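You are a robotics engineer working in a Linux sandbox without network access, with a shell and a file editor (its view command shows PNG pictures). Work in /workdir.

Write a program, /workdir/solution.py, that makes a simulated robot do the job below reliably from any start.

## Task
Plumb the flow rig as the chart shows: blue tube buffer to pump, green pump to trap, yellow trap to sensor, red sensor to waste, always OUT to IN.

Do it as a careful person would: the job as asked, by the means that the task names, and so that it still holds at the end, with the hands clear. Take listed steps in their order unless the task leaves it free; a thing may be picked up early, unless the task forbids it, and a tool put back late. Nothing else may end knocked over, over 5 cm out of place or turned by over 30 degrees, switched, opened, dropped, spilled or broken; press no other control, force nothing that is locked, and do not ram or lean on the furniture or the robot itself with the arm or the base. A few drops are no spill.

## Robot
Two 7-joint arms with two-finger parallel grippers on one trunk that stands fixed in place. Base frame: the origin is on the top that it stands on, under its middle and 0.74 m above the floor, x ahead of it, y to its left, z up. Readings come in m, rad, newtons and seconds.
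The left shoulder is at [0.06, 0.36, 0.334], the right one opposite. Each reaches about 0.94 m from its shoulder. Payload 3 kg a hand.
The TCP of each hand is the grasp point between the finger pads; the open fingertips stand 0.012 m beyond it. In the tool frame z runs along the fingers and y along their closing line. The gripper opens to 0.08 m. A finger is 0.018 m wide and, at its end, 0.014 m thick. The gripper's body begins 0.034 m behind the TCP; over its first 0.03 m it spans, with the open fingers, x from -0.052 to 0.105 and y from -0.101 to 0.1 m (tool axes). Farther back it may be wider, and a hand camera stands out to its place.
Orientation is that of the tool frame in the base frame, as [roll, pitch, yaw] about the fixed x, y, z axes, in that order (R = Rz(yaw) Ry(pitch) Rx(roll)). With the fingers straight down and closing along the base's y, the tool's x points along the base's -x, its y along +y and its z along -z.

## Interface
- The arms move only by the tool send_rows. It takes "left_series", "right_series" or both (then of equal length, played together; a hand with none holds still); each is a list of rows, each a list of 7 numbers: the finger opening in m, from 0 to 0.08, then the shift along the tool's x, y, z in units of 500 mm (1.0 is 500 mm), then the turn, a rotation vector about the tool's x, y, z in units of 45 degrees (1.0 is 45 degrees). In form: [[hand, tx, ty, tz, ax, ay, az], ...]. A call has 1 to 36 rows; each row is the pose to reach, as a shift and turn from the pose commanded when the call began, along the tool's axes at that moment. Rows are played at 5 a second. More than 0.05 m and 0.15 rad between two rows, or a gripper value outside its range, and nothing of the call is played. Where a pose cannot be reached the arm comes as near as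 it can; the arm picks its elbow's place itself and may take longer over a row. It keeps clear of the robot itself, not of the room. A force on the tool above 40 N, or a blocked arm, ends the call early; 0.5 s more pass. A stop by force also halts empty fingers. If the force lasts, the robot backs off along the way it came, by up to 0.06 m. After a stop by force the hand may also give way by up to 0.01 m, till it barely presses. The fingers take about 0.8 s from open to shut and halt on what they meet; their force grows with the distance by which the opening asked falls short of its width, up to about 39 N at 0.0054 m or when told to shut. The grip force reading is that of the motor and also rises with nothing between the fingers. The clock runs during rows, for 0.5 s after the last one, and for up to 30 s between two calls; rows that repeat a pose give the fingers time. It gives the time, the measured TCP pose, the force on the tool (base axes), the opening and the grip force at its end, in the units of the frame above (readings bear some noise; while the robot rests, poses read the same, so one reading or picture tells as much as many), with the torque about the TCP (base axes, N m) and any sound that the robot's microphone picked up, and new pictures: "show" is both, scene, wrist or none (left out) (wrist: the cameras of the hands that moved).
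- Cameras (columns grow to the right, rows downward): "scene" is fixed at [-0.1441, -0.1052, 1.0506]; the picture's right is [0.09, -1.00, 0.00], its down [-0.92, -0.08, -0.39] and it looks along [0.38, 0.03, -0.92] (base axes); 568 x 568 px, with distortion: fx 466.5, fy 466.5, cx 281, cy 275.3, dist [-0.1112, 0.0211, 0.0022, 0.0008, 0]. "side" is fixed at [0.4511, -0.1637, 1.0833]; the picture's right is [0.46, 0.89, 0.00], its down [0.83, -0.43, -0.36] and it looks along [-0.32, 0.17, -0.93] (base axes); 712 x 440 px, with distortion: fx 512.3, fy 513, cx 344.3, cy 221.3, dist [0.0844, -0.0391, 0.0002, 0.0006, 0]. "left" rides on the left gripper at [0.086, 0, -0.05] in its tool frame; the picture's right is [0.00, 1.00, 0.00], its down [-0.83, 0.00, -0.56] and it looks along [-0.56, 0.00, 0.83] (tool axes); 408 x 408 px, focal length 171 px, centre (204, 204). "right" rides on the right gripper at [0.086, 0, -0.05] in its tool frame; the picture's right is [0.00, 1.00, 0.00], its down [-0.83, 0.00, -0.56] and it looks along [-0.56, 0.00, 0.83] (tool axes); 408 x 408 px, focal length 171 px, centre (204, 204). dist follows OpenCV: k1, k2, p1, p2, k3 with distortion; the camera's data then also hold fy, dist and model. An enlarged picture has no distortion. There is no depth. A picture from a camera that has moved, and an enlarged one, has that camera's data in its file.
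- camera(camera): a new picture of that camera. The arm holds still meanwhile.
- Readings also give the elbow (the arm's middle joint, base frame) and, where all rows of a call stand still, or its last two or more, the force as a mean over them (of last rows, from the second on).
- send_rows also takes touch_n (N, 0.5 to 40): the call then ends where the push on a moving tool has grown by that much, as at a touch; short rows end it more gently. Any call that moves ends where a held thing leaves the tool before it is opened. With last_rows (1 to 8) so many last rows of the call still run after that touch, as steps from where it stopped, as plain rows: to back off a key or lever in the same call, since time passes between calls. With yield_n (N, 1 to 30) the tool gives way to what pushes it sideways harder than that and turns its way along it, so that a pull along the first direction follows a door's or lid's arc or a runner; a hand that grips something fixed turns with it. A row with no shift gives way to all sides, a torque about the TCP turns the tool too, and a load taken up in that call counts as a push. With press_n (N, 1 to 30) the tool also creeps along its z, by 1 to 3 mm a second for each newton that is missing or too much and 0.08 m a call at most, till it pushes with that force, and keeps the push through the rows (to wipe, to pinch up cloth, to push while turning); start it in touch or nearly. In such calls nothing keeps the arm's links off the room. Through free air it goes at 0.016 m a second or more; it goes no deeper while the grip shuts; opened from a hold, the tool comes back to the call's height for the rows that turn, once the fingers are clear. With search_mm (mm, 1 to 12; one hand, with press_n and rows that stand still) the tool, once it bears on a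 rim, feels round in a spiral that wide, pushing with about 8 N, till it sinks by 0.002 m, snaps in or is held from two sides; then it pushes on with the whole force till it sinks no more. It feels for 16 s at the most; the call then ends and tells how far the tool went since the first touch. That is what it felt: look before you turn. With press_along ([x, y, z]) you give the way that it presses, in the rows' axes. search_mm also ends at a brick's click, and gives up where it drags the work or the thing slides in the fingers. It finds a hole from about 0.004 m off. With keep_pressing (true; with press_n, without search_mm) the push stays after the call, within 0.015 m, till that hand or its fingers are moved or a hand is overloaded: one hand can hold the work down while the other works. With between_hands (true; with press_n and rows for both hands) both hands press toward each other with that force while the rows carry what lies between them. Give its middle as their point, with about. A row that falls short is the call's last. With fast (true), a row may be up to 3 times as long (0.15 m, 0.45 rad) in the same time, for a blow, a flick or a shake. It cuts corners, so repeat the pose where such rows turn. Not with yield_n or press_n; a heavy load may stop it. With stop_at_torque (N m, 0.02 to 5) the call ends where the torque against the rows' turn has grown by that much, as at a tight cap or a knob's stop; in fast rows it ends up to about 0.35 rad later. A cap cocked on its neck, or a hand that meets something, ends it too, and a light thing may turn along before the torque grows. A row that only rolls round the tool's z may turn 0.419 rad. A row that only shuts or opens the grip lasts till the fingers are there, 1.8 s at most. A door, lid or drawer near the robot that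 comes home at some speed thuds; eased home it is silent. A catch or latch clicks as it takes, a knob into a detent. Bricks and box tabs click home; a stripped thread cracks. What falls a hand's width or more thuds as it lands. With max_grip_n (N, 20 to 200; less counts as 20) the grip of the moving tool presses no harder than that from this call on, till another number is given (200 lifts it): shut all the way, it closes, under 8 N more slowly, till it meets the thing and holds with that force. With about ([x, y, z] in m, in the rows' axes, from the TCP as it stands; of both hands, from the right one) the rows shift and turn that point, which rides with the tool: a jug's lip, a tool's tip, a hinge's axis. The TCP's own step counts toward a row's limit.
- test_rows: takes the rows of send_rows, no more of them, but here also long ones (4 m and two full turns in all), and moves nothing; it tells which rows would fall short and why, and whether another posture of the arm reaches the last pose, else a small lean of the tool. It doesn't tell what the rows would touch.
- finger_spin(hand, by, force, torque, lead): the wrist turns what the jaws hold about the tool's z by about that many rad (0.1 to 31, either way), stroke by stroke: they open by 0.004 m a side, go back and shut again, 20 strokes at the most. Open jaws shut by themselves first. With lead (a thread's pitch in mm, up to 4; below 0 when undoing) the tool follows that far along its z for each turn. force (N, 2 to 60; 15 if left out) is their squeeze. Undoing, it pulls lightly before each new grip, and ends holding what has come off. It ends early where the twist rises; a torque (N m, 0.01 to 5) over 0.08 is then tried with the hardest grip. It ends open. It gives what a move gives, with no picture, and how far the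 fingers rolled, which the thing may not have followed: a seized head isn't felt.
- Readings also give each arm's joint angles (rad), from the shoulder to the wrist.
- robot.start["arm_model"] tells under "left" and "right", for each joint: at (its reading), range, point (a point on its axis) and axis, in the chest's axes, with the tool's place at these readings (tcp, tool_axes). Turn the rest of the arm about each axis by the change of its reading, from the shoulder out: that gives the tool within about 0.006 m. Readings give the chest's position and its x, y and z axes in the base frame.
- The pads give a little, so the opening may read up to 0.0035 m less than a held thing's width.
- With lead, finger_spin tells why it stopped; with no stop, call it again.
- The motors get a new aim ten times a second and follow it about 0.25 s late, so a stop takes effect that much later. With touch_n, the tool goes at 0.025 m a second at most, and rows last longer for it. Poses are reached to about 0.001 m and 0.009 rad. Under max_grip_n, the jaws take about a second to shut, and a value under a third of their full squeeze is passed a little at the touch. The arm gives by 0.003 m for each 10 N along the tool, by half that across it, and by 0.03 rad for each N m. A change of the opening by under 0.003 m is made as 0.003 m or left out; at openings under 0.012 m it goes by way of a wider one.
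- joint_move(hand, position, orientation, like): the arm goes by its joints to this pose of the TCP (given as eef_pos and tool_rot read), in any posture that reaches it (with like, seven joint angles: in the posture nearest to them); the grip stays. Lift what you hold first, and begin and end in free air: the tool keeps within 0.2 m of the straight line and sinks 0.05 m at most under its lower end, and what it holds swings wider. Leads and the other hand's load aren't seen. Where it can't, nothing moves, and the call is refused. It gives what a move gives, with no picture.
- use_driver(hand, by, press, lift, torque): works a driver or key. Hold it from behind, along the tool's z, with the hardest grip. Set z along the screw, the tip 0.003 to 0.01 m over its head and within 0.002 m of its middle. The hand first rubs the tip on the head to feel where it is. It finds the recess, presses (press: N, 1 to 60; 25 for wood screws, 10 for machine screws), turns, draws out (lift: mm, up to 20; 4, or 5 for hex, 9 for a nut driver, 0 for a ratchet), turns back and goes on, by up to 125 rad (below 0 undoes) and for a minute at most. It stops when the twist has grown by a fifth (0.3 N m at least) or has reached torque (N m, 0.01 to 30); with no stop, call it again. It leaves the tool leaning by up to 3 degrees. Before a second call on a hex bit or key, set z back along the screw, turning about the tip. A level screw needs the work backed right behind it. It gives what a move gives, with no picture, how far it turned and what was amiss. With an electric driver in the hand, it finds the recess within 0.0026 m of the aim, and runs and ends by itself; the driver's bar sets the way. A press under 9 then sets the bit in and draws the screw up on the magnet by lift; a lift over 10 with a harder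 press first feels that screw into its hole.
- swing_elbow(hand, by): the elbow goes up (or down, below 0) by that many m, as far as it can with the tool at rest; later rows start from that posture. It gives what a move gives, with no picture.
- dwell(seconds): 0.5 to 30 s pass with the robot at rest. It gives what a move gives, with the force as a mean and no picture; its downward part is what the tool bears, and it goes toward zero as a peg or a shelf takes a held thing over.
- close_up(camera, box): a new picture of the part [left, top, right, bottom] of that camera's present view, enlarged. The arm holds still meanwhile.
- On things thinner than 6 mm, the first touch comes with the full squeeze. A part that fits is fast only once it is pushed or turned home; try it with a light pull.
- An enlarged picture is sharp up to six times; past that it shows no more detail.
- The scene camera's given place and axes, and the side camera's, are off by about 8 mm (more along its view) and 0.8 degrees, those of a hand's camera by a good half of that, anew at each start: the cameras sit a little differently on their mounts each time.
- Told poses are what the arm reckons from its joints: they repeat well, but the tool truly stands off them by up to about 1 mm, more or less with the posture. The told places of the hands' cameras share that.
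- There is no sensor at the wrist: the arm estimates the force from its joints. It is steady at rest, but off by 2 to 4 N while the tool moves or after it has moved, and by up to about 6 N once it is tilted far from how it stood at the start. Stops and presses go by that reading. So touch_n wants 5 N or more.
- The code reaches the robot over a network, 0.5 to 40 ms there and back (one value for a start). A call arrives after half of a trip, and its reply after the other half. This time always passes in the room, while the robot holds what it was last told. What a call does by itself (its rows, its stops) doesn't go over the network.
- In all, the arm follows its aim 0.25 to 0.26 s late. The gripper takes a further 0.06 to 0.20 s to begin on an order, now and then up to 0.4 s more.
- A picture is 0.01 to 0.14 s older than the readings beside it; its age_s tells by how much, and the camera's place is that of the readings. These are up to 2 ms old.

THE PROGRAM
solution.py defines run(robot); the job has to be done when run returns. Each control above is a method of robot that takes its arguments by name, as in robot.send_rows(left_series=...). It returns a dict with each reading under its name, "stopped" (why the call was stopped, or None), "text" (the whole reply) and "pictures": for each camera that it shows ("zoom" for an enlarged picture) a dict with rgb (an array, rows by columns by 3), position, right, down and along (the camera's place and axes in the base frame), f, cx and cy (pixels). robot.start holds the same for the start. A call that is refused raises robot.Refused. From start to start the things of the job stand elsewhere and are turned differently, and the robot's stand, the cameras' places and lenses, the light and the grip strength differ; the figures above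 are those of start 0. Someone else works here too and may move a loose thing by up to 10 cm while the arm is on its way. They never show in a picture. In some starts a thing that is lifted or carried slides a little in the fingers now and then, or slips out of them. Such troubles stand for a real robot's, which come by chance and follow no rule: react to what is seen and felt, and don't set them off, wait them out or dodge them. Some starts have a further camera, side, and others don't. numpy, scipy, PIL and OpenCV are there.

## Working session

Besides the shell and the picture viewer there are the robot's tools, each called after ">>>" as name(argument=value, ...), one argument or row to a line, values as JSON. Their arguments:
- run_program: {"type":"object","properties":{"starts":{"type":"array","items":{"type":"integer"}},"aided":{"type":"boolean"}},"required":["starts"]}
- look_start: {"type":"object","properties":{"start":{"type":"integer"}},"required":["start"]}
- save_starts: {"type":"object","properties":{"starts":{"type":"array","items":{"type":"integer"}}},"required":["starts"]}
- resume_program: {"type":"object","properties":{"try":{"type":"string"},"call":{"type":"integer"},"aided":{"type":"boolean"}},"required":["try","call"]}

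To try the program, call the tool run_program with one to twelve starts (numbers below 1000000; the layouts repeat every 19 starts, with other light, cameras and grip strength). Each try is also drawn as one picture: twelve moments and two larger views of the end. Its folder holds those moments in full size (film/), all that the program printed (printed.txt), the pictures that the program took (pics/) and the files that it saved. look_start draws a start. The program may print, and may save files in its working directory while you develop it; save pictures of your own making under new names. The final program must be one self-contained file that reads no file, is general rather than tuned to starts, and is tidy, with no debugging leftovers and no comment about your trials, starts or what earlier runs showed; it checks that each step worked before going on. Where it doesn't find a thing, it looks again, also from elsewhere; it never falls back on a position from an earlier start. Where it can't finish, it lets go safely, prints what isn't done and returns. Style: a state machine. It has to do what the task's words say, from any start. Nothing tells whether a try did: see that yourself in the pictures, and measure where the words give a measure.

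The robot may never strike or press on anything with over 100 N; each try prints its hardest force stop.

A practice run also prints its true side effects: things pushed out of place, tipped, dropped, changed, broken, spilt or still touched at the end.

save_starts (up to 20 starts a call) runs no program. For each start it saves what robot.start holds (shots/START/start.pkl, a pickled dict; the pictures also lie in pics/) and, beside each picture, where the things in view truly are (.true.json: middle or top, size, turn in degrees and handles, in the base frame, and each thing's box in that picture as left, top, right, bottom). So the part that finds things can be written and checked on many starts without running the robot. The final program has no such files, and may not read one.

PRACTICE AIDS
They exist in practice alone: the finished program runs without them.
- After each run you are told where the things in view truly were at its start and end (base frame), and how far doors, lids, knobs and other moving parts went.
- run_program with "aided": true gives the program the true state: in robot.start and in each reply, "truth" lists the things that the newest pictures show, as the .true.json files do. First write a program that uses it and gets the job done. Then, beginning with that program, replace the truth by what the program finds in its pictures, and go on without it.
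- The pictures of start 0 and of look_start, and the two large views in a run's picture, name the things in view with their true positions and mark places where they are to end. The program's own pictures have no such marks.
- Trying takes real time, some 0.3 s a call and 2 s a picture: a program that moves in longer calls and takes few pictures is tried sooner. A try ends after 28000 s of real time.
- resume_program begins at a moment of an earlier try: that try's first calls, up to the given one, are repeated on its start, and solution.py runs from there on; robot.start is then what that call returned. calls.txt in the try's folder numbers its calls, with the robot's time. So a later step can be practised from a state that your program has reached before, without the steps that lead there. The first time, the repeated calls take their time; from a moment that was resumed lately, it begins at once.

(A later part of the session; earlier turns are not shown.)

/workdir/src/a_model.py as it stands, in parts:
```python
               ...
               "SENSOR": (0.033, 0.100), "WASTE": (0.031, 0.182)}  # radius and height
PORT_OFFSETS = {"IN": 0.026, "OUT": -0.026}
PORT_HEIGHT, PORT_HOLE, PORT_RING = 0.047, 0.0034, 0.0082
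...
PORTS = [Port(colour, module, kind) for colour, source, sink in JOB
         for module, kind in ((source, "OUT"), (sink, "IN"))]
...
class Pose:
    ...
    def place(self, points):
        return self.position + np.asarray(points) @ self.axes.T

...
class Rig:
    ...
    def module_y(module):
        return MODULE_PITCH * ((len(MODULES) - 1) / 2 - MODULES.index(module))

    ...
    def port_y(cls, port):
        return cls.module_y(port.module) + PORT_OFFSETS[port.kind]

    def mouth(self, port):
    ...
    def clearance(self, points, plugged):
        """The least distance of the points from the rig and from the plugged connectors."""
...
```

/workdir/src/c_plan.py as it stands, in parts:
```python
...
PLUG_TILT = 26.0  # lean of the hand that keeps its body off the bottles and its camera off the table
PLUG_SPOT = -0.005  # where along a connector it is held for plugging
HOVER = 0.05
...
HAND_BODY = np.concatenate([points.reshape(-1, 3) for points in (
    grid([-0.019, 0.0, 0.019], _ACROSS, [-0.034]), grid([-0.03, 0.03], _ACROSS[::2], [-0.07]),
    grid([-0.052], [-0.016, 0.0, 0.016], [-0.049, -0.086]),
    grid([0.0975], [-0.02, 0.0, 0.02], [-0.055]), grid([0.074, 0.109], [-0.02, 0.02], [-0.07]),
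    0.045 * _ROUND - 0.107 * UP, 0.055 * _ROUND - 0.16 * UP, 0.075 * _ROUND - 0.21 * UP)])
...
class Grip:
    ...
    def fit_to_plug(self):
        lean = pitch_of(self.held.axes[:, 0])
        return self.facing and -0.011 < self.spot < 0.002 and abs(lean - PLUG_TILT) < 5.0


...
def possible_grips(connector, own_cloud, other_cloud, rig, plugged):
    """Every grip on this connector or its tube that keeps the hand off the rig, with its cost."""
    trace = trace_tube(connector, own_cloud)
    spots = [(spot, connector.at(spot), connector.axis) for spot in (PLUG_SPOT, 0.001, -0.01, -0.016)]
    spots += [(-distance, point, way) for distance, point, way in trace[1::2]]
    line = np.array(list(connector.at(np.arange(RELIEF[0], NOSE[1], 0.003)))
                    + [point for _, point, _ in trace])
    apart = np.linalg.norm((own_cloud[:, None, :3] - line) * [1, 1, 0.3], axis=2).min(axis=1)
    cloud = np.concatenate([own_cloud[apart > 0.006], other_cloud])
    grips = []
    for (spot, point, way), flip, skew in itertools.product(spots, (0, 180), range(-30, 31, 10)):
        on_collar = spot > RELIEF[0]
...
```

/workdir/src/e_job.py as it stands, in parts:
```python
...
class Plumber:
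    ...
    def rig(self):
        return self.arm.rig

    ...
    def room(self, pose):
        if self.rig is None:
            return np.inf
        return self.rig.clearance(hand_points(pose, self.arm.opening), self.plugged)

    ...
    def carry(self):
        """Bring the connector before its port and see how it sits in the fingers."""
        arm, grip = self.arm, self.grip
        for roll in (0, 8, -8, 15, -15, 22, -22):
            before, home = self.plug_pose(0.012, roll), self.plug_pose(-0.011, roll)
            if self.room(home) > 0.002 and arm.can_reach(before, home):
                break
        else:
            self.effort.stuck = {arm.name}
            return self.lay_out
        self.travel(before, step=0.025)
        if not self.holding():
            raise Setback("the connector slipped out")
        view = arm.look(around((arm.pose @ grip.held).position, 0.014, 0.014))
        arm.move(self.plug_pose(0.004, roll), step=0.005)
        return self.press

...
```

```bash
                _say(f"    #{s.n} {r['time_s']} {k[:4]} {h[0]} {[a for a in kw if a.endswith('_n')] or ''} p", np.array(r[h + '_eef_pos']), np.round(e, 1), 'F', r[h + '_contact_force'], 'w', r[h + '_width'], 'q3', r[h + '_joint angles'][2], 'ey', r[h + '_elbow'][1], ' | '.join(ex)[:330])
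            return r
        return g
_look = Arm.look
def _look2(self, points=None):
    v = _look(self, points); pl = _PL[0]
    ok, jpg = cv2.imencode('.png', np.ascontiguousarray(self.robot.pic['rgb'][..., ::-1]))
    g = pl.grip
    _LOG['views'].append(dict({k: x for k, x in self.robot.pic.items() if k != 'rgb'}, png=jpg, n=self.robot.n, cam=self.name, state=pl._state, pos=self.pose.position, axes=self.pose.axes, mount=self.mount, white=self.white, rig=None if self.rig is None else self.rig.pose, truth=self.robot.truth, colour=pl.effort and pl.effort.port.colour, port=pl.effort and PORTS.index(pl.effort.port), held=g and (g.held.position.copy(), g.held.axes), plugged=[PORTS.index(p) for p in pl.plugged], target=pl.target))
    _say(f'    #{self.robot.n} view {len(_LOG["views"]) - 1}')
    return v
Arm.look = _look2
_fit = fit_connector
def fit_connector(views, colour, guess, spread, rounds=2):
    c = _fit(views, colour, guess, spread, rounds)
    if len(views) == 1: _say('      fit', colour, np.round((c.centre - guess.centre) * 1000, 1), round(heading_of(c.axis) - heading_of(guess.axis), 1), round(c.quality, 2))
    return c
def _wrap_state(name):
    f = getattr(Plumber, name)
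    def g(self):
        self._state = name; t = _tm.process_time()
        _say(name.upper(), self.effort and self.effort.port, self.arm and self.arm.name)
        _LOG['events'].append((name, self.effort and PORTS.index(self.effort.port), self.robot.n))
        r = f(self)
        if name == 'find_the_rig':
            for a in self.arms: _say('  rig', a.rig and a.rig.pose, a.mount)
        if name == 'seek': _say('  target', self.target)
        if name == 'survey':
            for c in self.connectors: _say('  conn', c.centre, round(heading_of(c.axis)), round(pitch_of(c.axis)), round(c.quality, 2))
            for t_ in self.robot.truth or []:
                if t_['name'] == self.effort.port.colour + ' connector': _say('  true', t_['centre'], wrap(t_['yaw'] + 90), t_['tilt'] - 90)
        if name == 'choose_grip' and r.__name__ == 'hover':
            q = self.grip; e = Rotation.from_matrix(q.pose.axes @ np.diag([-1., 1, -1])).as_euler('ZYX', degrees=True) * [1, -1, 1]
            _say('  grip', q.pose.position, np.round(e), 'spot', round(q.spot, 3), 'open', round(q.opening, 3), 'cost', round(q.cost, 2), 'plug' if q.fit_to_plug else '')
        if _tm.process_time() - t > 2: _say('  cpu', round(_tm.process_time() - t, 1))
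        return r
    g.__name__ = name
    setattr(Plumber, name, g)
for _n in 'clear_the_way find_the_rig choose_port seek survey choose_grip hover take lay_out regrip carry align press inspect recover finish'.split():
    if hasattr(Plumber, _n): _wrap_state(_n)
def run(robot):
    pl = _PL[0] = Plumber(_Spy(robot))
    try:
        pl.run()
    except Exception:
        _say(_tb.format_exc()); print(_tb.format_exc()[-900:])
    ev = _LOG['events']
    print(' '.join(f"{k}:" + ''.join({'seek': 's', 'take': 't', 'lay_out': 'L', 'regrip': 'r', 'press': 'P', 'recover': '!', 'inspect': 'I'}.get(n, '') for n, p, _ in ev if p == k) for k in range(8)))
    _pk.dump(_LOG, open('log.pkl', 'wb'))
E
cat > dev/build.sh <<'E'
cd /workdir
cat src/a_model.py src/b_see.py src/c_plan.py src/d_move.py src/e_job.py > dev/clean.py
if [ "$1" = final ]; then cp dev/clean.py solution.py; else cat dev/clean.py dev/wrap.py > solution.py; fi
python3 -m py_compile solution.py && wc -l solution.py
E
sed -i 's/lean = pitch_of(self.held.axes\[:, 0\] \* \[1, 1, 1\])/lean = pitch_of(self.held.axes[:, 0])/; s|opening / 2 + \[0, PAD_THICKNESS\]|opening / 2 + np.array([0, PAD_THICKNESS])|' src/c_plan.py
sh dev/build.sh; python3 - <<'E'
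import time
exec(open('/workdir/dev/clean.py').read())
rig=Rig(0.28,0,0,0); c=Connector(np.array([0.23,0.02,0.0065]),attitude(10)[:,0])
own=np.array([np.r_[c.at(-s),0.0023] for s in np.arange(0.01,0.15,0.002)])
t=time.time(); G=possible_grips(c,own,np.zeros((0,4)),rig,PORTS[:3]); print(len(G),time.time()-t)
for g in sorted(G,key=lambda g:g.cost)[:4]: print(g.cost,g.spot,g.pose.position,g.opening,g.held.position,pitch_of(g.held.axes[:,0]),g.fit_to_plug)
g=sorted(G,key=lambda g:g.cost)[0]
for p in PORTS:
    h=Pose(rig.mouth(p)-0.010*rig.inward,np.eye(3))@g.held.inverse(); print(p,h.position,rig.clearance(hand_points(h,0.013),[q for q in PORTS if q!=p]))
E
```

```text
1213 solution.py
471 0.2531309127807617
0.0 -0.005 [0.22507596 0.01913176 0.01553087] 0.020999999999999998 [-5.35097886e-04  6.93889390e-18  1.03087469e-02] 26.0 True
0.2 -0.01 [0.22015192 0.01826352 0.01553087] 0.020999999999999998 [-5.02906812e-03 -3.46944695e-18  1.25006026e-02] 26.0 True
0.24434609527920612 -0.005 [0.22507596 0.01913176 0.01553087] 0.024374431607267055 [-0.0005351   0.          0.01030875] 26.0 True
0.36986016675747724 0.001 [0.23098481 0.02017365 0.01553087] 0.020999999999999998 [0.00485767 0.         0.00767852] 26.0 True
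blue tube in BUFFER OUT [0.265      0.198      0.05603087] 0.0016503998218385663
blue tube in PUMP IN [0.265      0.026      0.05603087] 0.0016503998218385663
green tube in PUMP OUT [ 0.265      -0.026       0.05603087] 0.0016503998218385663
green tube in TRAP IN [0.265      0.138      0.05603087] 0.0016503998218385663
yellow tube in TRAP OUT [0.265      0.086      0.05603087] 0.0016503998218385663
yellow tube in SENSOR IN [ 0.265      -0.086       0.05603087] 0.0016503998218385663
red tube in SENSOR OUT [ 0.265      -0.138       0.05603087] 0.0016503998218385663
red tube in WASTE IN [ 0.265      -0.198       0.05603087] 0.0016503998218385663
```

```bash
cd /workdir; python3 - <<'E'
import re
def sub(f,a,b):
    s=open(f).read(); assert a in s,(f,a); open(f,'w').write(s.replace(a,b))
sub('src/a_model.py','''        return cls.module_y(port.module) + PORT_OFFSETS[port.kind]
''','''        paired = sum(other.module == port.module for other in PORTS) > 1
        return cls.module_y(port.module) + paired * PORT_OFFSETS[port.kind]
''')
sub('src/a_model.py','''"OUT": -0.026}''','''"OUT": -0.026}  # a module's only port is in its middle''')
sub('src/c_plan.py','PLUG_SPOT = -0.005','PLUG_SPOT = -0.007')
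sub('src/c_plan.py','-0.011 < self.spot < 0.002','abs(self.spot - PLUG_SPOT) < 0.004')
sub('src/c_plan.py','(PLUG_SPOT, 0.001, -0.01, -0.016)','(PLUG_SPOT, 0.005, -0.001, -0.0105, -0.016)')
sub('src/e_job.py','if self.room(home) > 0.002 and arm','if self.rig.clearance(home.place(HAND_BODY), self.plugged) > 0.002 and arm')
E
sh dev/build.sh
```

```text
1214 solution.py
```

>>> run_program(
  starts=[0,6,3,2],
  aided=true,
)

```text
start 0: the program ran to its end; ended at 485 s after 347 calls; force stops 3, the hardest at 48 N; side effects: none; picture: runs/013_start0/film.png
truly, at the start (base frame, m): yellow tube middle [0.148, 0.188, 0.003]; yellow connector middle [0.249, 0.223, 0.007], turned -84.0 degrees; yellow connector middle [0.254, 0.173, 0.007], turned -84.0 degrees; red tube middle [0.149, 0.017, 0.003]; red connector middle [0.247, 0.064, 0.007], turned -75.0 degrees; red connector middle [0.253, 0.018, 0.007], turned -75.0 degrees; blue tube middle [0.14, -0.062, 0.003]; blue connector middle [0.248, -0.047, 0.007], turned -92.0 degrees; blue connector middle [0.239, -0.093, 0.007], turned -94.0 degrees; green tube middle [0.035, -0.101, 0.004]; green connector middle [0.134, -0.059, 0.007], turned -80.0 degrees; green connector middle [0.141, -0.112, 0.007], turned -82.0 degrees; plumbing chart middle [0.519, 0.045, 0.133], turned -86.0 degrees
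truly, at the end (base frame, m): yellow tube middle [0.147, 0.064, 0.022]; yellow connector middle [0.21, 0.112, 0.007], turned 171.0 degrees; yellow connector middle [0.266, 0.086, 0.047], turned -89.0 degrees; red tube middle [0.137, 0.113, 0.004]; red connector middle [0.241, 0.086, 0.008], turned 88.0 degrees; red connector middle [0.239, 0.129, 0.007], turned 79.0 degrees; blue tube middle [0.161, 0.164, 0.015]; blue connector middle [0.269, 0.224, 0.047], turned -90.0 degrees; blue connector middle [0.244, 0.068, 0.007], turned -118.0 degrees; green tube middle [0.174, 0.055, 0.023]; green connector middle [0.268, 0.137, 0.046], turned -88.0 degrees; green connector middle [0.267, -0.026, 0.046], turned -89.0 degrees
he arm was blocked (upper arm on the other arm); the commanded pose is now the measured one
seek: stopped (left hand): the arm was blocked (upper arm on the other arm); the commanded pose is now the measured one
seek: stopped (left hand): the arm was blocked (upper arm on the other arm); the commanded pose is now the measured one
seek: stopped (left hand): the arm was blocked (upper arm on the other arm); the commanded pose is now the measured one
seek: stopped (left hand): the arm was blocked (upper arm on the other arm); the commanded pose is now the measured one
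seek: stopped (left hand): the arm was blocked (upper arm on the other arm); the commanded pose is now the measured one
seek: stopped (left hand): the arm was blocked (upper arm on the other arm); the commanded pose is now the measured one
seek: stopped (left hand): the arm was blocked (upper arm on the other arm); the commanded pose is now the measured one
seek: stopped (left hand): the arm was blocked (upper arm on the other arm); the commanded pose is now the measured one
seek: stopped (left hand): the arm was blocked (upper arm on the other arm); the commanded pose is now the measured one
seek: stopped (left hand): the arm was blocked (upper arm on the other arm); the commanded pose is now the measured one
seek: stopped (left hand): the arm was blocked (upper arm on the other arm); the commanded pose is now the measured one
seek: stopped (left hand): the arm was blocked (upper arm on the other arm); the commanded pose is now the measured one
seek: stopped (left hand): the arm was blocked (upper arm on the other arm); the commanded pose is now the measured one
seek: stopped (left hand): the arm was blocked (arm near the other arm); the commanded pose is now the measured one
seek: stopped in row 1 (left hand): the arm was blocked (arm near the other arm); the commanded pose is now the measured one
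seek: stopped (left hand): the arm was blocked (arm near the other arm); the commanded pose is now the measured one
seek: stopped (left hand): the arm was blocked (arm near the other arm); the commanded pose is now the measured one
take: stopped in row 4 (left hand): the force on the tool passed its limit at 48 N (the readings are from after the stop); the commanded pose is now the measured one
Not done: blue tube in PUMP IN; yellow tube in SENSOR IN; red tube in SENSOR OUT; red tube in WASTE IN
0:stP 1:s!s!s!s!s!s!s!s!s!s!s!s!s!s!s 2:s!s!s!s!s!s!s!s!s!s!stP 3:stLrtPPLstLstLrtstP 4:stP 5:stLst 6: 7:

start 6: the program ran to its end; ended at 173 s after 170 calls; force stops 2, the hardest at 40 N; side effects: none; picture: runs/013_start6/film.png
truly, at the start (base frame, m): yellow tube middle [0.084, 0.117, 0.004]; yellow connector middle [0.157, 0.195, 0.007], turned -57.0 degrees; yellow connector middle [0.185, 0.154, 0.007], turned -59.0 degrees; red tube middle [0.101, 0.074, 0.004]; red connector middle [0.216, 0.074, 0.007], turned -99.0 degrees; red connector middle [0.187, 0.024, 0.007], turned -99.0 degrees; blue tube middle [0.076, -0.106, 0.003]; blue connector middle [0.179, -0.079, 0.007], turned -89.0 degrees; blue connector middle [0.18, -0.129, 0.007], turned -89.0 degrees; green tube middle [0.146, -0.151, 0.003]; green connector middle [0.255, -0.138, 0.007], turned -124.0 degrees; green connector middle [0.228, -0.179, 0.007], turned -124.0 degrees; plumbing chart middle [0.519, 0.09, 0.133], turned -94.0 degrees
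truly, at the end (base frame, m): yellow tube middle [0.084, 0.117, 0.004]; yellow connector middle [0.157, 0.195, 0.007], turned -57.0 degrees; yellow connector middle [0.185, 0.154, 0.006], turned -59.0 degrees; red tube middle [0.102, 0.075, 0.004]; red connector middle [0.216, 0.074, 0.007], turned -99.0 degrees; red connector middle [0.188, 0.024, 0.007], turned -105.0 degrees; blue tube middle [0.153, 0.142, 0.018]; blue connector middle [0.269, 0.224, 0.047], turned -90.0 degrees; blue connector middle [0.176, -0.013, 0.008], turned -162.0 degrees; green tube middle [0.146, -0.151, 0.003]; green connector middle [0.255, -0.138, 0.007], turned -124.0 degrees; green connector middle [0.228, -0.179, 0.007], turned -124.0 degrees; plumbing chart middle [0.519, 0.09, 0.133], turned -94.0 degrees
carry: stopped in row 4 (right hand): the held thing left the tool; the commanded pose is now the measured one
seek: stopped (right hand): the force on the tool passed its limit at 40 N (the readings are from after the stop) (hand on the other arm); the commanded pose is now the measured one
seek: it found no way there; nothing moved
seek: it found no way there; nothing moved
seek: it found no way there; nothing moved
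seek: it found no way there; nothing moved
seek: it found no way there; nothing moved
seek: it found no way there; nothing moved
seek: it found no way there; nothing moved
seek: it found no way there; nothing moved
seek: it found no way there; nothing moved
seek: it found no way there; nothing moved
seek: it found no way there; nothing moved
seek: it found no way there; nothing moved
seek: it found no way there; nothing moved
seek: it found no way there; nothing moved
seek: it found no way there; nothing moved
seek: it found no way there; nothing moved
seek: it found no way there; nothing moved
seek: it found no way there; nothing moved
seek: it found no way there; nothing moved
seek: it found no way there; nothing moved
seek: it found no way there; nothing moved
seek: it found no way there; nothing moved
seek: it found no way there; nothing moved
finish: it found no way there; nothing moved
finish: it found no way there; nothing moved
finish: it found no way there; nothing moved
finish: it found no way there; nothing moved
Not done: blue tube in PUMP IN; green tube in PUMP OUT; green tube in TRAP IN; yellow tube in TRAP OUT; yellow tube in SENSOR IN; red tube in SENSOR OUT; red tube in WASTE IN
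0:st!stP 1:s!s!s!s!s!s!s!s!s!s!s!s!s!s!s 2:s!s!s!s!s!s!s!s!s!s 3: 4: 5: 6: 7:

start 3: the program ran to its end; ended at 2220 s after 1590 calls; force stops 0; side effects: none; picture: runs/013_start3/film.png
truly, at the start (base frame, m): yellow tube middle [0.054, 0.146, 0.005]; yellow connector middle [0.151, 0.167, 0.007], turned -99.0 degrees; yellow connector middle [0.164, 0.122, 0.007], turned -92.0 degrees; red tube middle [0.124, 0.156, 0.003]; red connector middle [0.218, 0.208, 0.007], turned -74.0 degrees; red connector middle [0.23, 0.159, 0.007], turned -75.0 degrees; blue tube middle [0.139, -0.094, 0.003]; blue connector middle [0.225, -0.03, 0.007], turned -67.0 degrees; blue connector middle [0.244, -0.076, 0.007], turned -67.0 degrees; green tube middle [0.085, -0.156, 0.004]; green connector middle [0.17, -0.092, 0.007], turned -67.0 degrees; green connector middle [0.19, -0.138, 0.007], turned -66.0 degrees; plumbing chart middle [0.511, 0.031, 0.133], turned -93.0 degrees
truly, at the end (base frame, m): yellow tube middle [0.168, 0.023, 0.031]; yellow connector middle [0.268, 0.136, 0.047], turned -89.0 degrees; yellow connector middle [0.224, -0.109, 0.012], turned -121.0 degrees; red tube middle [0.21, -0.103, 0.027]; red connector middle [0.268, -0.088, 0.046], turned -86.0 degrees; red connector middle [0.268, -0.175, 0.047], turned -95.0 degrees; blue tube middle [0.172, 0.095, 0.011]; blue connector middle [0.268, 0.076, 0.047], turned 91.0 degrees; blue connector middle [0.265, 0.072, 0.007], turned 60.0 degrees; green tube middle [0.18, 0.099, 0.039]; green connector middle [0.268, 0.188, 0.046], turned -89.0 degrees; green connector middle [0.268, 0.023, 0.048], turned -91.0 degrees
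1 (left hand): the arm was blocked (arm near the robot's body); the commanded pose is now the measured one
recover: stopped in row 1 (left hand): the arm was blocked (arm near the robot's body); the commanded pose is now the measured one
recover: stopped in row 1 (left hand): the arm was blocked (arm near the robot's body); the commanded pose is now the measured one
recover: stopped in row 1 (left hand): the arm was blocked (arm near the robot's body); the commanded pose is now the measured one
recover: stopped in row 1 (left hand): the arm was blocked (arm near the robot's body); the commanded pose is now the measured one
recover: stopped in row 1 (left hand): the arm was blocked (arm near the robot's body); the commanded pose is now the measured one
recover: stopped in row 1 (left hand): the arm was blocked (arm near the robot's body); the commanded pose is now the measured one
recover: stopped in row 1 (left hand): the arm was blocked (arm near the robot's body); the commanded pose is now the measured one
recover: stopped in row 1 (left hand): the arm was blocked (arm near the robot's body); the commanded pose is now the measured one
recover: stopped in row 1 (left hand): the arm was blocked (arm near the robot's body); the commanded pose is now the measured one
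recover: stopped in row 1 (left hand): the arm was blocked (arm near the robot's body); the commanded pose is now the measured one
recover: stopped in row 1 (left hand): the arm was blocked (arm near the robot's body); the commanded pose is now the measured one
recover: stopped in row 1 (left hand): the arm was blocked (arm near the robot's body); the commanded pose is now the measured one
recover: stopped in row 1 (left hand): the arm was blocked (arm near the robot's body); the commanded pose is now the measured one
recover: stopped in row 1 (left hand): the arm was blocked (arm near the robot's body); the commanded pose is now the measured one
recover: stopped in row 1 (left hand): the arm was blocked (arm near the robot's body); the commanded pose is now the measured one
recover: stopped in row 1 (left hand): the arm was blocked (arm near the robot's body); the commanded pose is now the measured one
Not done: blue tube in BUFFER OUT; yellow tube in SENSOR IN
0:stLrtLrtLrtLrtLrt!stLrtLrtLrtLrtstLstLstLstLstLstLrtLrtLstLstLsstLsstLs 1:sstP 2:s!s!sstLstPstP 3:stLstLstPPLrtP 4:stLss!ststs!ststLsstLstP 5:sststPPLstLstPPIstLstLsstLstLstPPLrtPPLrtPPL!!!!!!!!!!!!!!!!! 6:stLstP 7:sstL!ss!ssssstLstPI

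start 2: the program ran to its end; ended at 1556 s after 2118 calls; force stops 2, the hardest at 40 N; side effects: rig blue tube a is still touched; picture: runs/013_start2/film.png
truly, at the start (base frame, m): yellow tube middle [0.024, 0.2, 0.003]; yellow connector middle [0.131, 0.192, 0.007], turned -108.0 degrees; yellow connector middle [0.115, 0.145, 0.007], turned -108.0 degrees; red tube middle [0.125, 0.006, 0.005]; red connector middle [0.214, 0.067, 0.007], turned -71.0 degrees; red connector middle [0.231, 0.014, 0.007], turned -70.0 degrees; blue tube middle [0.137, 0.01, 0.004]; blue connector middle [0.238, -0.027, 0.006], turned -124.0 degrees; blue connector middle [0.209, -0.068, 0.006], turned -123.0 degrees; green tube middle [0.059, -0.181, 0.003]; green connector middle [0.162, -0.155, 0.007], turned -90.0 degrees; green connector middle [0.163, -0.205, 0.007], turned -90.0 degrees; plumbing chart middle [0.522, -0.006, 0.133], turned -88.0 degrees
truly, at the end (base frame, m): yellow tube middle [0.177, -0.007, 0.028]; yellow connector middle [0.269, -0.086, 0.047], turned 89.0 degrees; yellow connector middle [0.269, 0.086, 0.047], turned 90.0 degrees; red tube middle [0.163, -0.04, 0.043]; red connector middle [0.206, 0.099, 0.01], turned -28.0 degrees; red connector middle [0.269, -0.138, 0.047], turned 90.0 degrees; blue tube middle [0.164, 0.096, 0.018]; blue connector middle [0.04, -0.034, 0.007], turned 125.0 degrees; blue connector middle [0.269, 0.224, 0.047], turned -89.0 degrees; green tube middle [0.202, 0.063, 0.023]; green connector middle [0.269, -0.026, 0.047], turned -91.0 degrees; green connector middle [0.268, 0.137, 0.046], turned -88.0 degrees
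hover: the hand doesn't get over the connector
hover: the hand doesn't get over the connector
carry: stopped in row 8 (left hand): the held thing left the tool; the commanded pose is now the measured one
Not done: blue tube in PUMP IN; red tube in WASTE IN
0:stPPLrtP 1:stPsssssssssssssss 2:stPss!s!ststLstLrtPI 3:sstLstLsstPPLsstLstLstPI 4:stLrtPPLstLstLrtPPLrtP 5:stLrt!stLstP 6:stLsstP 7:sssssssssssssssI
```

```bash
cd /workdir; head -95 runs/013_start0/dev.txt | cut -c1-260
```

```text
CLEAR_THE_WAY None None
    #1 2.6 send r  p [ 0.4199 -0.3994  0.4196] [ 0.  -0.2  0. ] F [1.0, 2.9, 0.9] w 0.08 q3 -0.084 ey -0.3659 
    #2 5.7 send l  p [0.4195 0.3998 0.4197] [ 0.  -0.  -0.1] F [0.4, 0.7, 0.7] w 0.08 q3 -0.183 ey 0.3889 
FIND_THE_RIG None None
    #3 8.2 join l  p [ 0.2502 -0.0205  0.2899] [ 0.1 -0.   0.1] F [0.0, 2.7, 1.3] w 0.08 q3 -0.077 ey 0.3809 
    #4 9.5 send l  p [0.2295 0.0008 0.24  ] [-0.2 11.8 -0.2] F [-0.3, 0.7, 0.9] w 0.08 q3 0.061 ey 0.3861 
    #5 view 0
    #6 12.8 send l  p [0.2178 0.0302 0.1099] [-29.8  10.    0.1] F [0.3, -0.1, 0.4] w 0.08 q3 0.021 ey 0.296 
    #7 view 1
    #8 15.5 send l  p [ 0.2171 -0.0399  0.1101] [24.9 10.   0. ] F [0.0, 1.7, 0.1] w 0.08 q3 0.106 ey 0.2499 
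    #9 view 2
    #10 17.3 send l  p [ 0.2169 -0.1402  0.1095] [ 0.1 20.3  0.2] F [-0.4, 0.5, 1.4] w 0.08 q3 0.051 ey 0.192 
    #11 view 3
    #12 19.3 send l  p [ 0.2172 -0.1002  0.1606] [-0.2 -9.9 14.9] F [-1.9, 3.4, 1.2] w 0.08 q3 0.253 ey 0.223 
    #13 view 4
    #14 21.3 send l  p [ 0.2501 -0.0195  0.2894] [ 0.3 -0.2  0.1] F [-0.8, 0.7, 0.6] w 0.08 q3 0.204 ey 0.368 
    #15 23.8 join l  p [0.4195 0.3999 0.4198] [ 0.1  0.2 -0.1] F [0.2, 0.9, 0.5] w 0.08 q3 0.024 ey 0.3411 
    #16 26.4 join r  p [0.2502 0.0201 0.2898] [-0.  -0.  -0.2] F [2.7, 0.6, -2.0] w 0.08 q3 -0.07 ey -0.381 
    #17 27.8 send r  p [ 0.2297 -0.0002  0.2403] [ 0.2 12.   0.3] F [1.9, 2.2, 0.2] w 0.08 q3 0.068 ey -0.3861 
    #18 view 5
    #19 31.0 send r  p [ 0.2192 -0.0289  0.1097] [28.6 10.3  0.1] F [-1.1, 1.0, 1.5] w 0.08 q3 0.028 ey -0.2962 
    #20 view 6
    #21 33.7 send r  p [0.2209 0.0414 0.1095] [-25.6  10.2  -0.6] F [-1.4, -0.2, -1.5] w 0.08 q3 0.108 ey -0.248 
    #22 view 7
    #23 35.5 send r  p [0.2225 0.1408 0.1108] [-1.4 19.7  0.5] F [-0.2, 2.0, -0.2] w 0.08 q3 0.042 ey -0.193 
    #24 view 8
    #25 37.5 send r  p [0.2217 0.1016 0.1603] [ -0.8  -9.8 -15.3] F [0.6, 1.0, -1.5] w 0.08 q3 0.244 ey -0.2211 
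    #26 view 9
  rig [ 0.2795  0.0009 -0.0009  0.1045] [ 0.0015  0.001   0.0029 -0.0051  0.0036  0.0008]
  rig [ 0.28   -0.001  -0.0023 -0.0561] [ 0.006  -0.0009 -0.0097 -0.0008  0.0038 -0.009 ]
  cpu 3.2
CHOOSE_PORT None right
SEEK blue tube in BUFFER OUT right
    #27 39.5 send r  p [ 0.2591 -0.0003  0.2398] [ -0.1 -20.2   0.1] F [-1.0, 1.9, -2.9] w 0.08 q3 0.152 ey -0.3308 
    #28 view 10
  target [ 0.2439 -0.0703  0.0042]
SURVEY blue tube in BUFFER OUT right
    #29 41.1 send r  p [ 0.2607 -0.0001  0.1797] [ -0.  -19.8  -0. ] F [0.1, 1.5, -0.4] w 0.08 q3 0.166 ey -0.302 
    #30 view 11
    #31 42.8 send r  p [ 0.2053 -0.0802  0.1595] [-0.1 -6.   0.1] F [0.7, 1.0, -0.6] w 0.08 q3 0.232 ey -0.3719 
    #32 view 12
    #33 44.8 send r  p [0.2041 0.0804 0.1604] [-0.1 -6.   0.1] F [-0.8, 0.5, 0.2] w 0.08 q3 0.358 ey -0.2659 
    #34 view 13
  conn [ 0.2479 -0.0477  0.0065] -2 0 0.92
  conn [ 0.2398 -0.0939  0.0065] -4 0 0.92
  true [0.248, -0.047, 0.007] -2.0 0
  true [0.239, -0.093, 0.007] -4.0 0
  cpu 5.9
CHOOSE_GRIP blue tube in BUFFER OUT right
  grip [ 0.2409 -0.0474  0.0155] [-2. 26.  0.] spot -0.007 open 0.021 cost 0.54 plug
HOVER blue tube in BUFFER OUT right
    #36 54.9 send r  p [ 0.22   -0.0472  0.061 ] [-1.6 26.1 -0. ] F [0.7, 0.5, 0.7] w 0.0211 q3 1.99 ey -0.1931 
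    #37 view 14
      fit blue [ 0.2 -0.1 -2.3] -0.0 0.86
TAKE blue tube in BUFFER OUT right
    #38 58.0 send r ['touch_n'] p [ 0.2408 -0.0471  0.015 ] [-1.6 26.1  0.1] F [-0.6, 1.0, 0.4] w 0.0211 q3 2.262 ey -0.1331 
    #39 59.4 send r  p [ 0.2408 -0.0471  0.0152] [-2.1 26.1  0.1] F [-0.1, 0.9, 0.4] w 0.0116 q3 2.262 ey -0.134 
    #40 60.9 send r  p [ 0.2276 -0.047   0.0418] [-2.1 26.1 -0. ] F [0.3, 0.9, -0.4] w 0.0116 q3 2.128 ey -0.1671 
CARRY blue tube in BUFFER OUT right
    #42 64.1 send r  p [0.2381 0.1897 0.1004] [-0.3 25.9  0.2] F [2.3, 1.1, 0.4] w 0.0116 q3 2.327 ey -0.133 right hand out of reach, approached as far as the arm can: row 13 (row 13: the arm would meet the other arm; short by 0.009 m and 0.0 rad)
    #43 view 15
    #44 68.5 send r  p [0.2474 0.2225 0.0532] [-0.3 25.9  0.2] F [0.3, 0.9, 1.0] w 0.0116 q3 2.66 ey -0.1011 
PRESS blue tube in BUFFER OUT right
    #45 74.3 send r ['press_n'] p [0.2626 0.2234 0.056 ] [ 0.1 24.6 -0.5] F [-1.6, 0.2, -0.7] w 0.0116 q3 2.667 ey -0.1 the right tool went since the first touch: [0.0097, 0.0001, 0.0026] | heard: snap | stopped in row 3 (right hand): it sank and bears again, 
    #46 75.5 send r  p [0.2625 0.2234 0.0559] [ 0.1 24.6 -0.5] F [-1.2, 0.1, -0.9] w 0.0226 q3 2.667 ey -0.1 
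    #47 76.4 send r  p [0.2548 0.2237 0.0735] [ 0.1 24.6 -0.5] F [0.9, 0.6, 0.3] w 0.0226 q3 2.62 ey -0.1081 right hand out of reach, approached as far as the arm can: row 2 (row 2: the arm would meet the other arm; short by 0.008 m and 0.0 rad)
CHOOSE_PORT blue tube in BUFFER OUT right
SEEK blue tube in PUMP IN right
    #48 77.7 send r  p [0.2548 0.2236 0.0734] [ 0.1 24.6 -0.5] F [0.9, 0.5, 0.2] w 0.0798 q3 2.62 ey -0.1081 right hand out of reach, approached as far as the arm can: row 1 (row 1: the arm would meet the other arm; short by 0.026 m and 0.0 rad)
    #49 79.3 join r  p [0.266  0.195  0.0934] [ 2.9 28.5 -7. ] F [-8.5, 3.6, -3.4] w 0.08 q3 2.433 ey -0.1169 the left upper arm leant on something, up to 12 N | stops so far: 1, the hardest at 40 N | stopped (right hand): the force on the tool passed its limi
RECOVER blue tube in PUMP IN right
    #50 80.3 send r  p [0.266  0.1951 0.0934] [ 2.9 28.6 -6.9] F [-8.9, 1.4, -1.8] w 0.08 q3 2.433 ey -0.1169 the left upper arm leant on something, up to 17 N | stops so far: 1, the hardest at 40 N
    #51 81.0 send r  p [0.266  0.1951 0.0934] [ 2.9 28.6 -6.9] F [-8.9, 1.4, -1.8] w 0.08 q3 2.433 ey -0.1169 right hand out of reach, approached as far as the arm can: row 1 (row 1: the arm would meet the other arm; short by 0.013 m and 0.0 rad) | the left up
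SEEK blue tube in PUMP IN right
    #52 81.8 send r  p [0.2661 0.195  0.0934] [ 3.  28.6 -7. ] F [-8.8, 4.5, -2.8] w 0.08 q3 2.433 ey -0.1169 right hand out of reach, approached as far as the arm can: row 1 (row 1: the arm would meet the other arm; short by 0.025 m and 0.0 rad) | the right w
    #53 82.6 join r  p [0.2661 0.1951 0.0937] [ 3.1 28.5 -6.9] F [-0.7, 0.6, 1.6] w 0.0799 q3 2.431 ey -0.1181 the left upper arm leant on something, up to 32 N | hardest press of base, trunk or arm so far: 31 N | stops so far: 2, the hardest at 40 N | stopped
RECOVER blue tube in PUMP IN right
    #54 83.5 send r  p [0.2661 0.1951 0.0937] [ 3.1 28.5 -6.9] F [-1.6, 1.2, 1.8] w 0.0799 q3 2.431 ey -0.1181 the left upper arm leant on something, up to 4 N | hardest press of base, trunk or arm so far: 31 N | stops so far: 2, the hardest at 40 N
    #55 84.3 send r  p [0.2661 0.195  0.0937] [ 3.1 28.5 -7. ] F [-1.5, 1.5, 1.6] w 0.08 q3 2.431 ey -0.1181 right hand out of reach, approached as far as the arm can: row 1 (row 1: the arm would meet the other arm; short by 0.012 m and 0.0 rad) | the right wr
SEEK blue tube in PUMP IN right
    #56 85.0 send r  p [0.2661 0.195  0.0937] [ 3.1 28.5 -7. ] F [-1.4, 1.5, 1.6] w 0.08 q3 2.431 ey -0.1181 right hand out of reach, approached as far as the arm can: row 1 (row 1: the arm would meet the other arm; short by 0.026 m and 0.0 rad) | the right wr
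    #57 85.7 join r  p [0.2661 0.195  0.0937] [ 3.1 28.5 -7. ] F [-1.4, 1.4, 1.5] w 0.08 q3 2.431 ey -0.1181 the right wrist leant on something, up to 7 N | hardest press of base, trunk or arm so far: 31 N | stops so far: 3, the hardest at 40 N | stopped (left
RECOVER blue tube in PUMP IN right
    #58 86.7 send r  p [0.2661 0.195  0.0937] [ 3.1 28.5 -7. ] F [-1.4, 1.4, 1.6] w 0.08 q3 2.431 ey -0.1181 the left upper arm leant on something, up to 7 N | hardest press of base, trunk or arm so far: 31 N | stops so far: 3, the hardest at 40 N
    #59 87.4 send r  p [0.2664 0.1945 0.0942] [ 3.2 28.5 -7.1] F [-0.4, 1.2, -0.4] w 0.0798 q3 2.429 ey -0.1179 right hand out of reach, approached as far as the arm can: row 1 (row 1: the arm would meet the other arm; short by 0.012 m and 0.0 rad) | the right
SEEK blue tube in PUMP IN right
    #60 88.2 send r  p [0.2664 0.1945 0.0942] [ 3.2 28.5 -7.1] F [-1.4, 1.8, -0.3] w 0.0799 q3 2.429 ey -0.1179 right hand out of reach, approached as far as the arm can: row 1 (row 1: the arm would meet the other arm; short by 0.026 m and 0.0 rad) | the right
    #61 88.9 join r  p [0.2662 0.1945 0.0941] [ 3.1 28.5 -7. ] F [0.0, 1.5, -0.5] w 0.0798 q3 2.429 ey -0.1179 the right wrist leant on something, up to 9 N | hardest press of base, trunk or arm so far: 31 N | stops so far: 4, the hardest at 40 N | stopped (le
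RECOVER blue tube in PUMP IN right
    #62 89.8 send r  p [0.2663 0.1946 0.0943] [ 3.  28.6 -7. ] F [0.0, 1.4, -0.5] w 0.0798 q3 2.429 ey -0.1179 hardest press of base, trunk or arm so far: 31 N | stops so far: 4, the hardest at 40 N
    #63 90.6 send r  p [0.2664 0.194  0.0946] [ 3.1 28.5 -7.1] F [-2.6, 2.3, -0.1] w 0.0799 q3 2.429 ey -0.1179 right hand out of reach, approached as far as the arm can: row 1 (row 1: the arm would meet the other arm; short by 0.012 m and 0.0 rad) | the right
SEEK blue tube in PUMP IN right
    #64 91.3 send r  p [0.2664 0.194  0.0946] [ 3.1 28.5 -7.1] F [-2.8, 2.4, -0.2] w 0.0799 q3 2.429 ey -0.1179 right hand out of reach, approached as far as the arm can: row 1 (row 1: the arm would meet the other arm; short by 0.025 m and 0.0 rad) | the right
    #65 92.1 join r  p [0.2664 0.1943 0.0947] [ 3.  28.5 -7. ] F [-1.1, 2.1, -0.1] w 0.0799 q3 2.428 ey -0.1179 the right wrist leant on something, up to 6 N | hardest press of base, trunk or arm so far: 31 N | stops so far: 5, the hardest at 40 N | stopped (l
RECOVER blue tube in PUMP IN right
```

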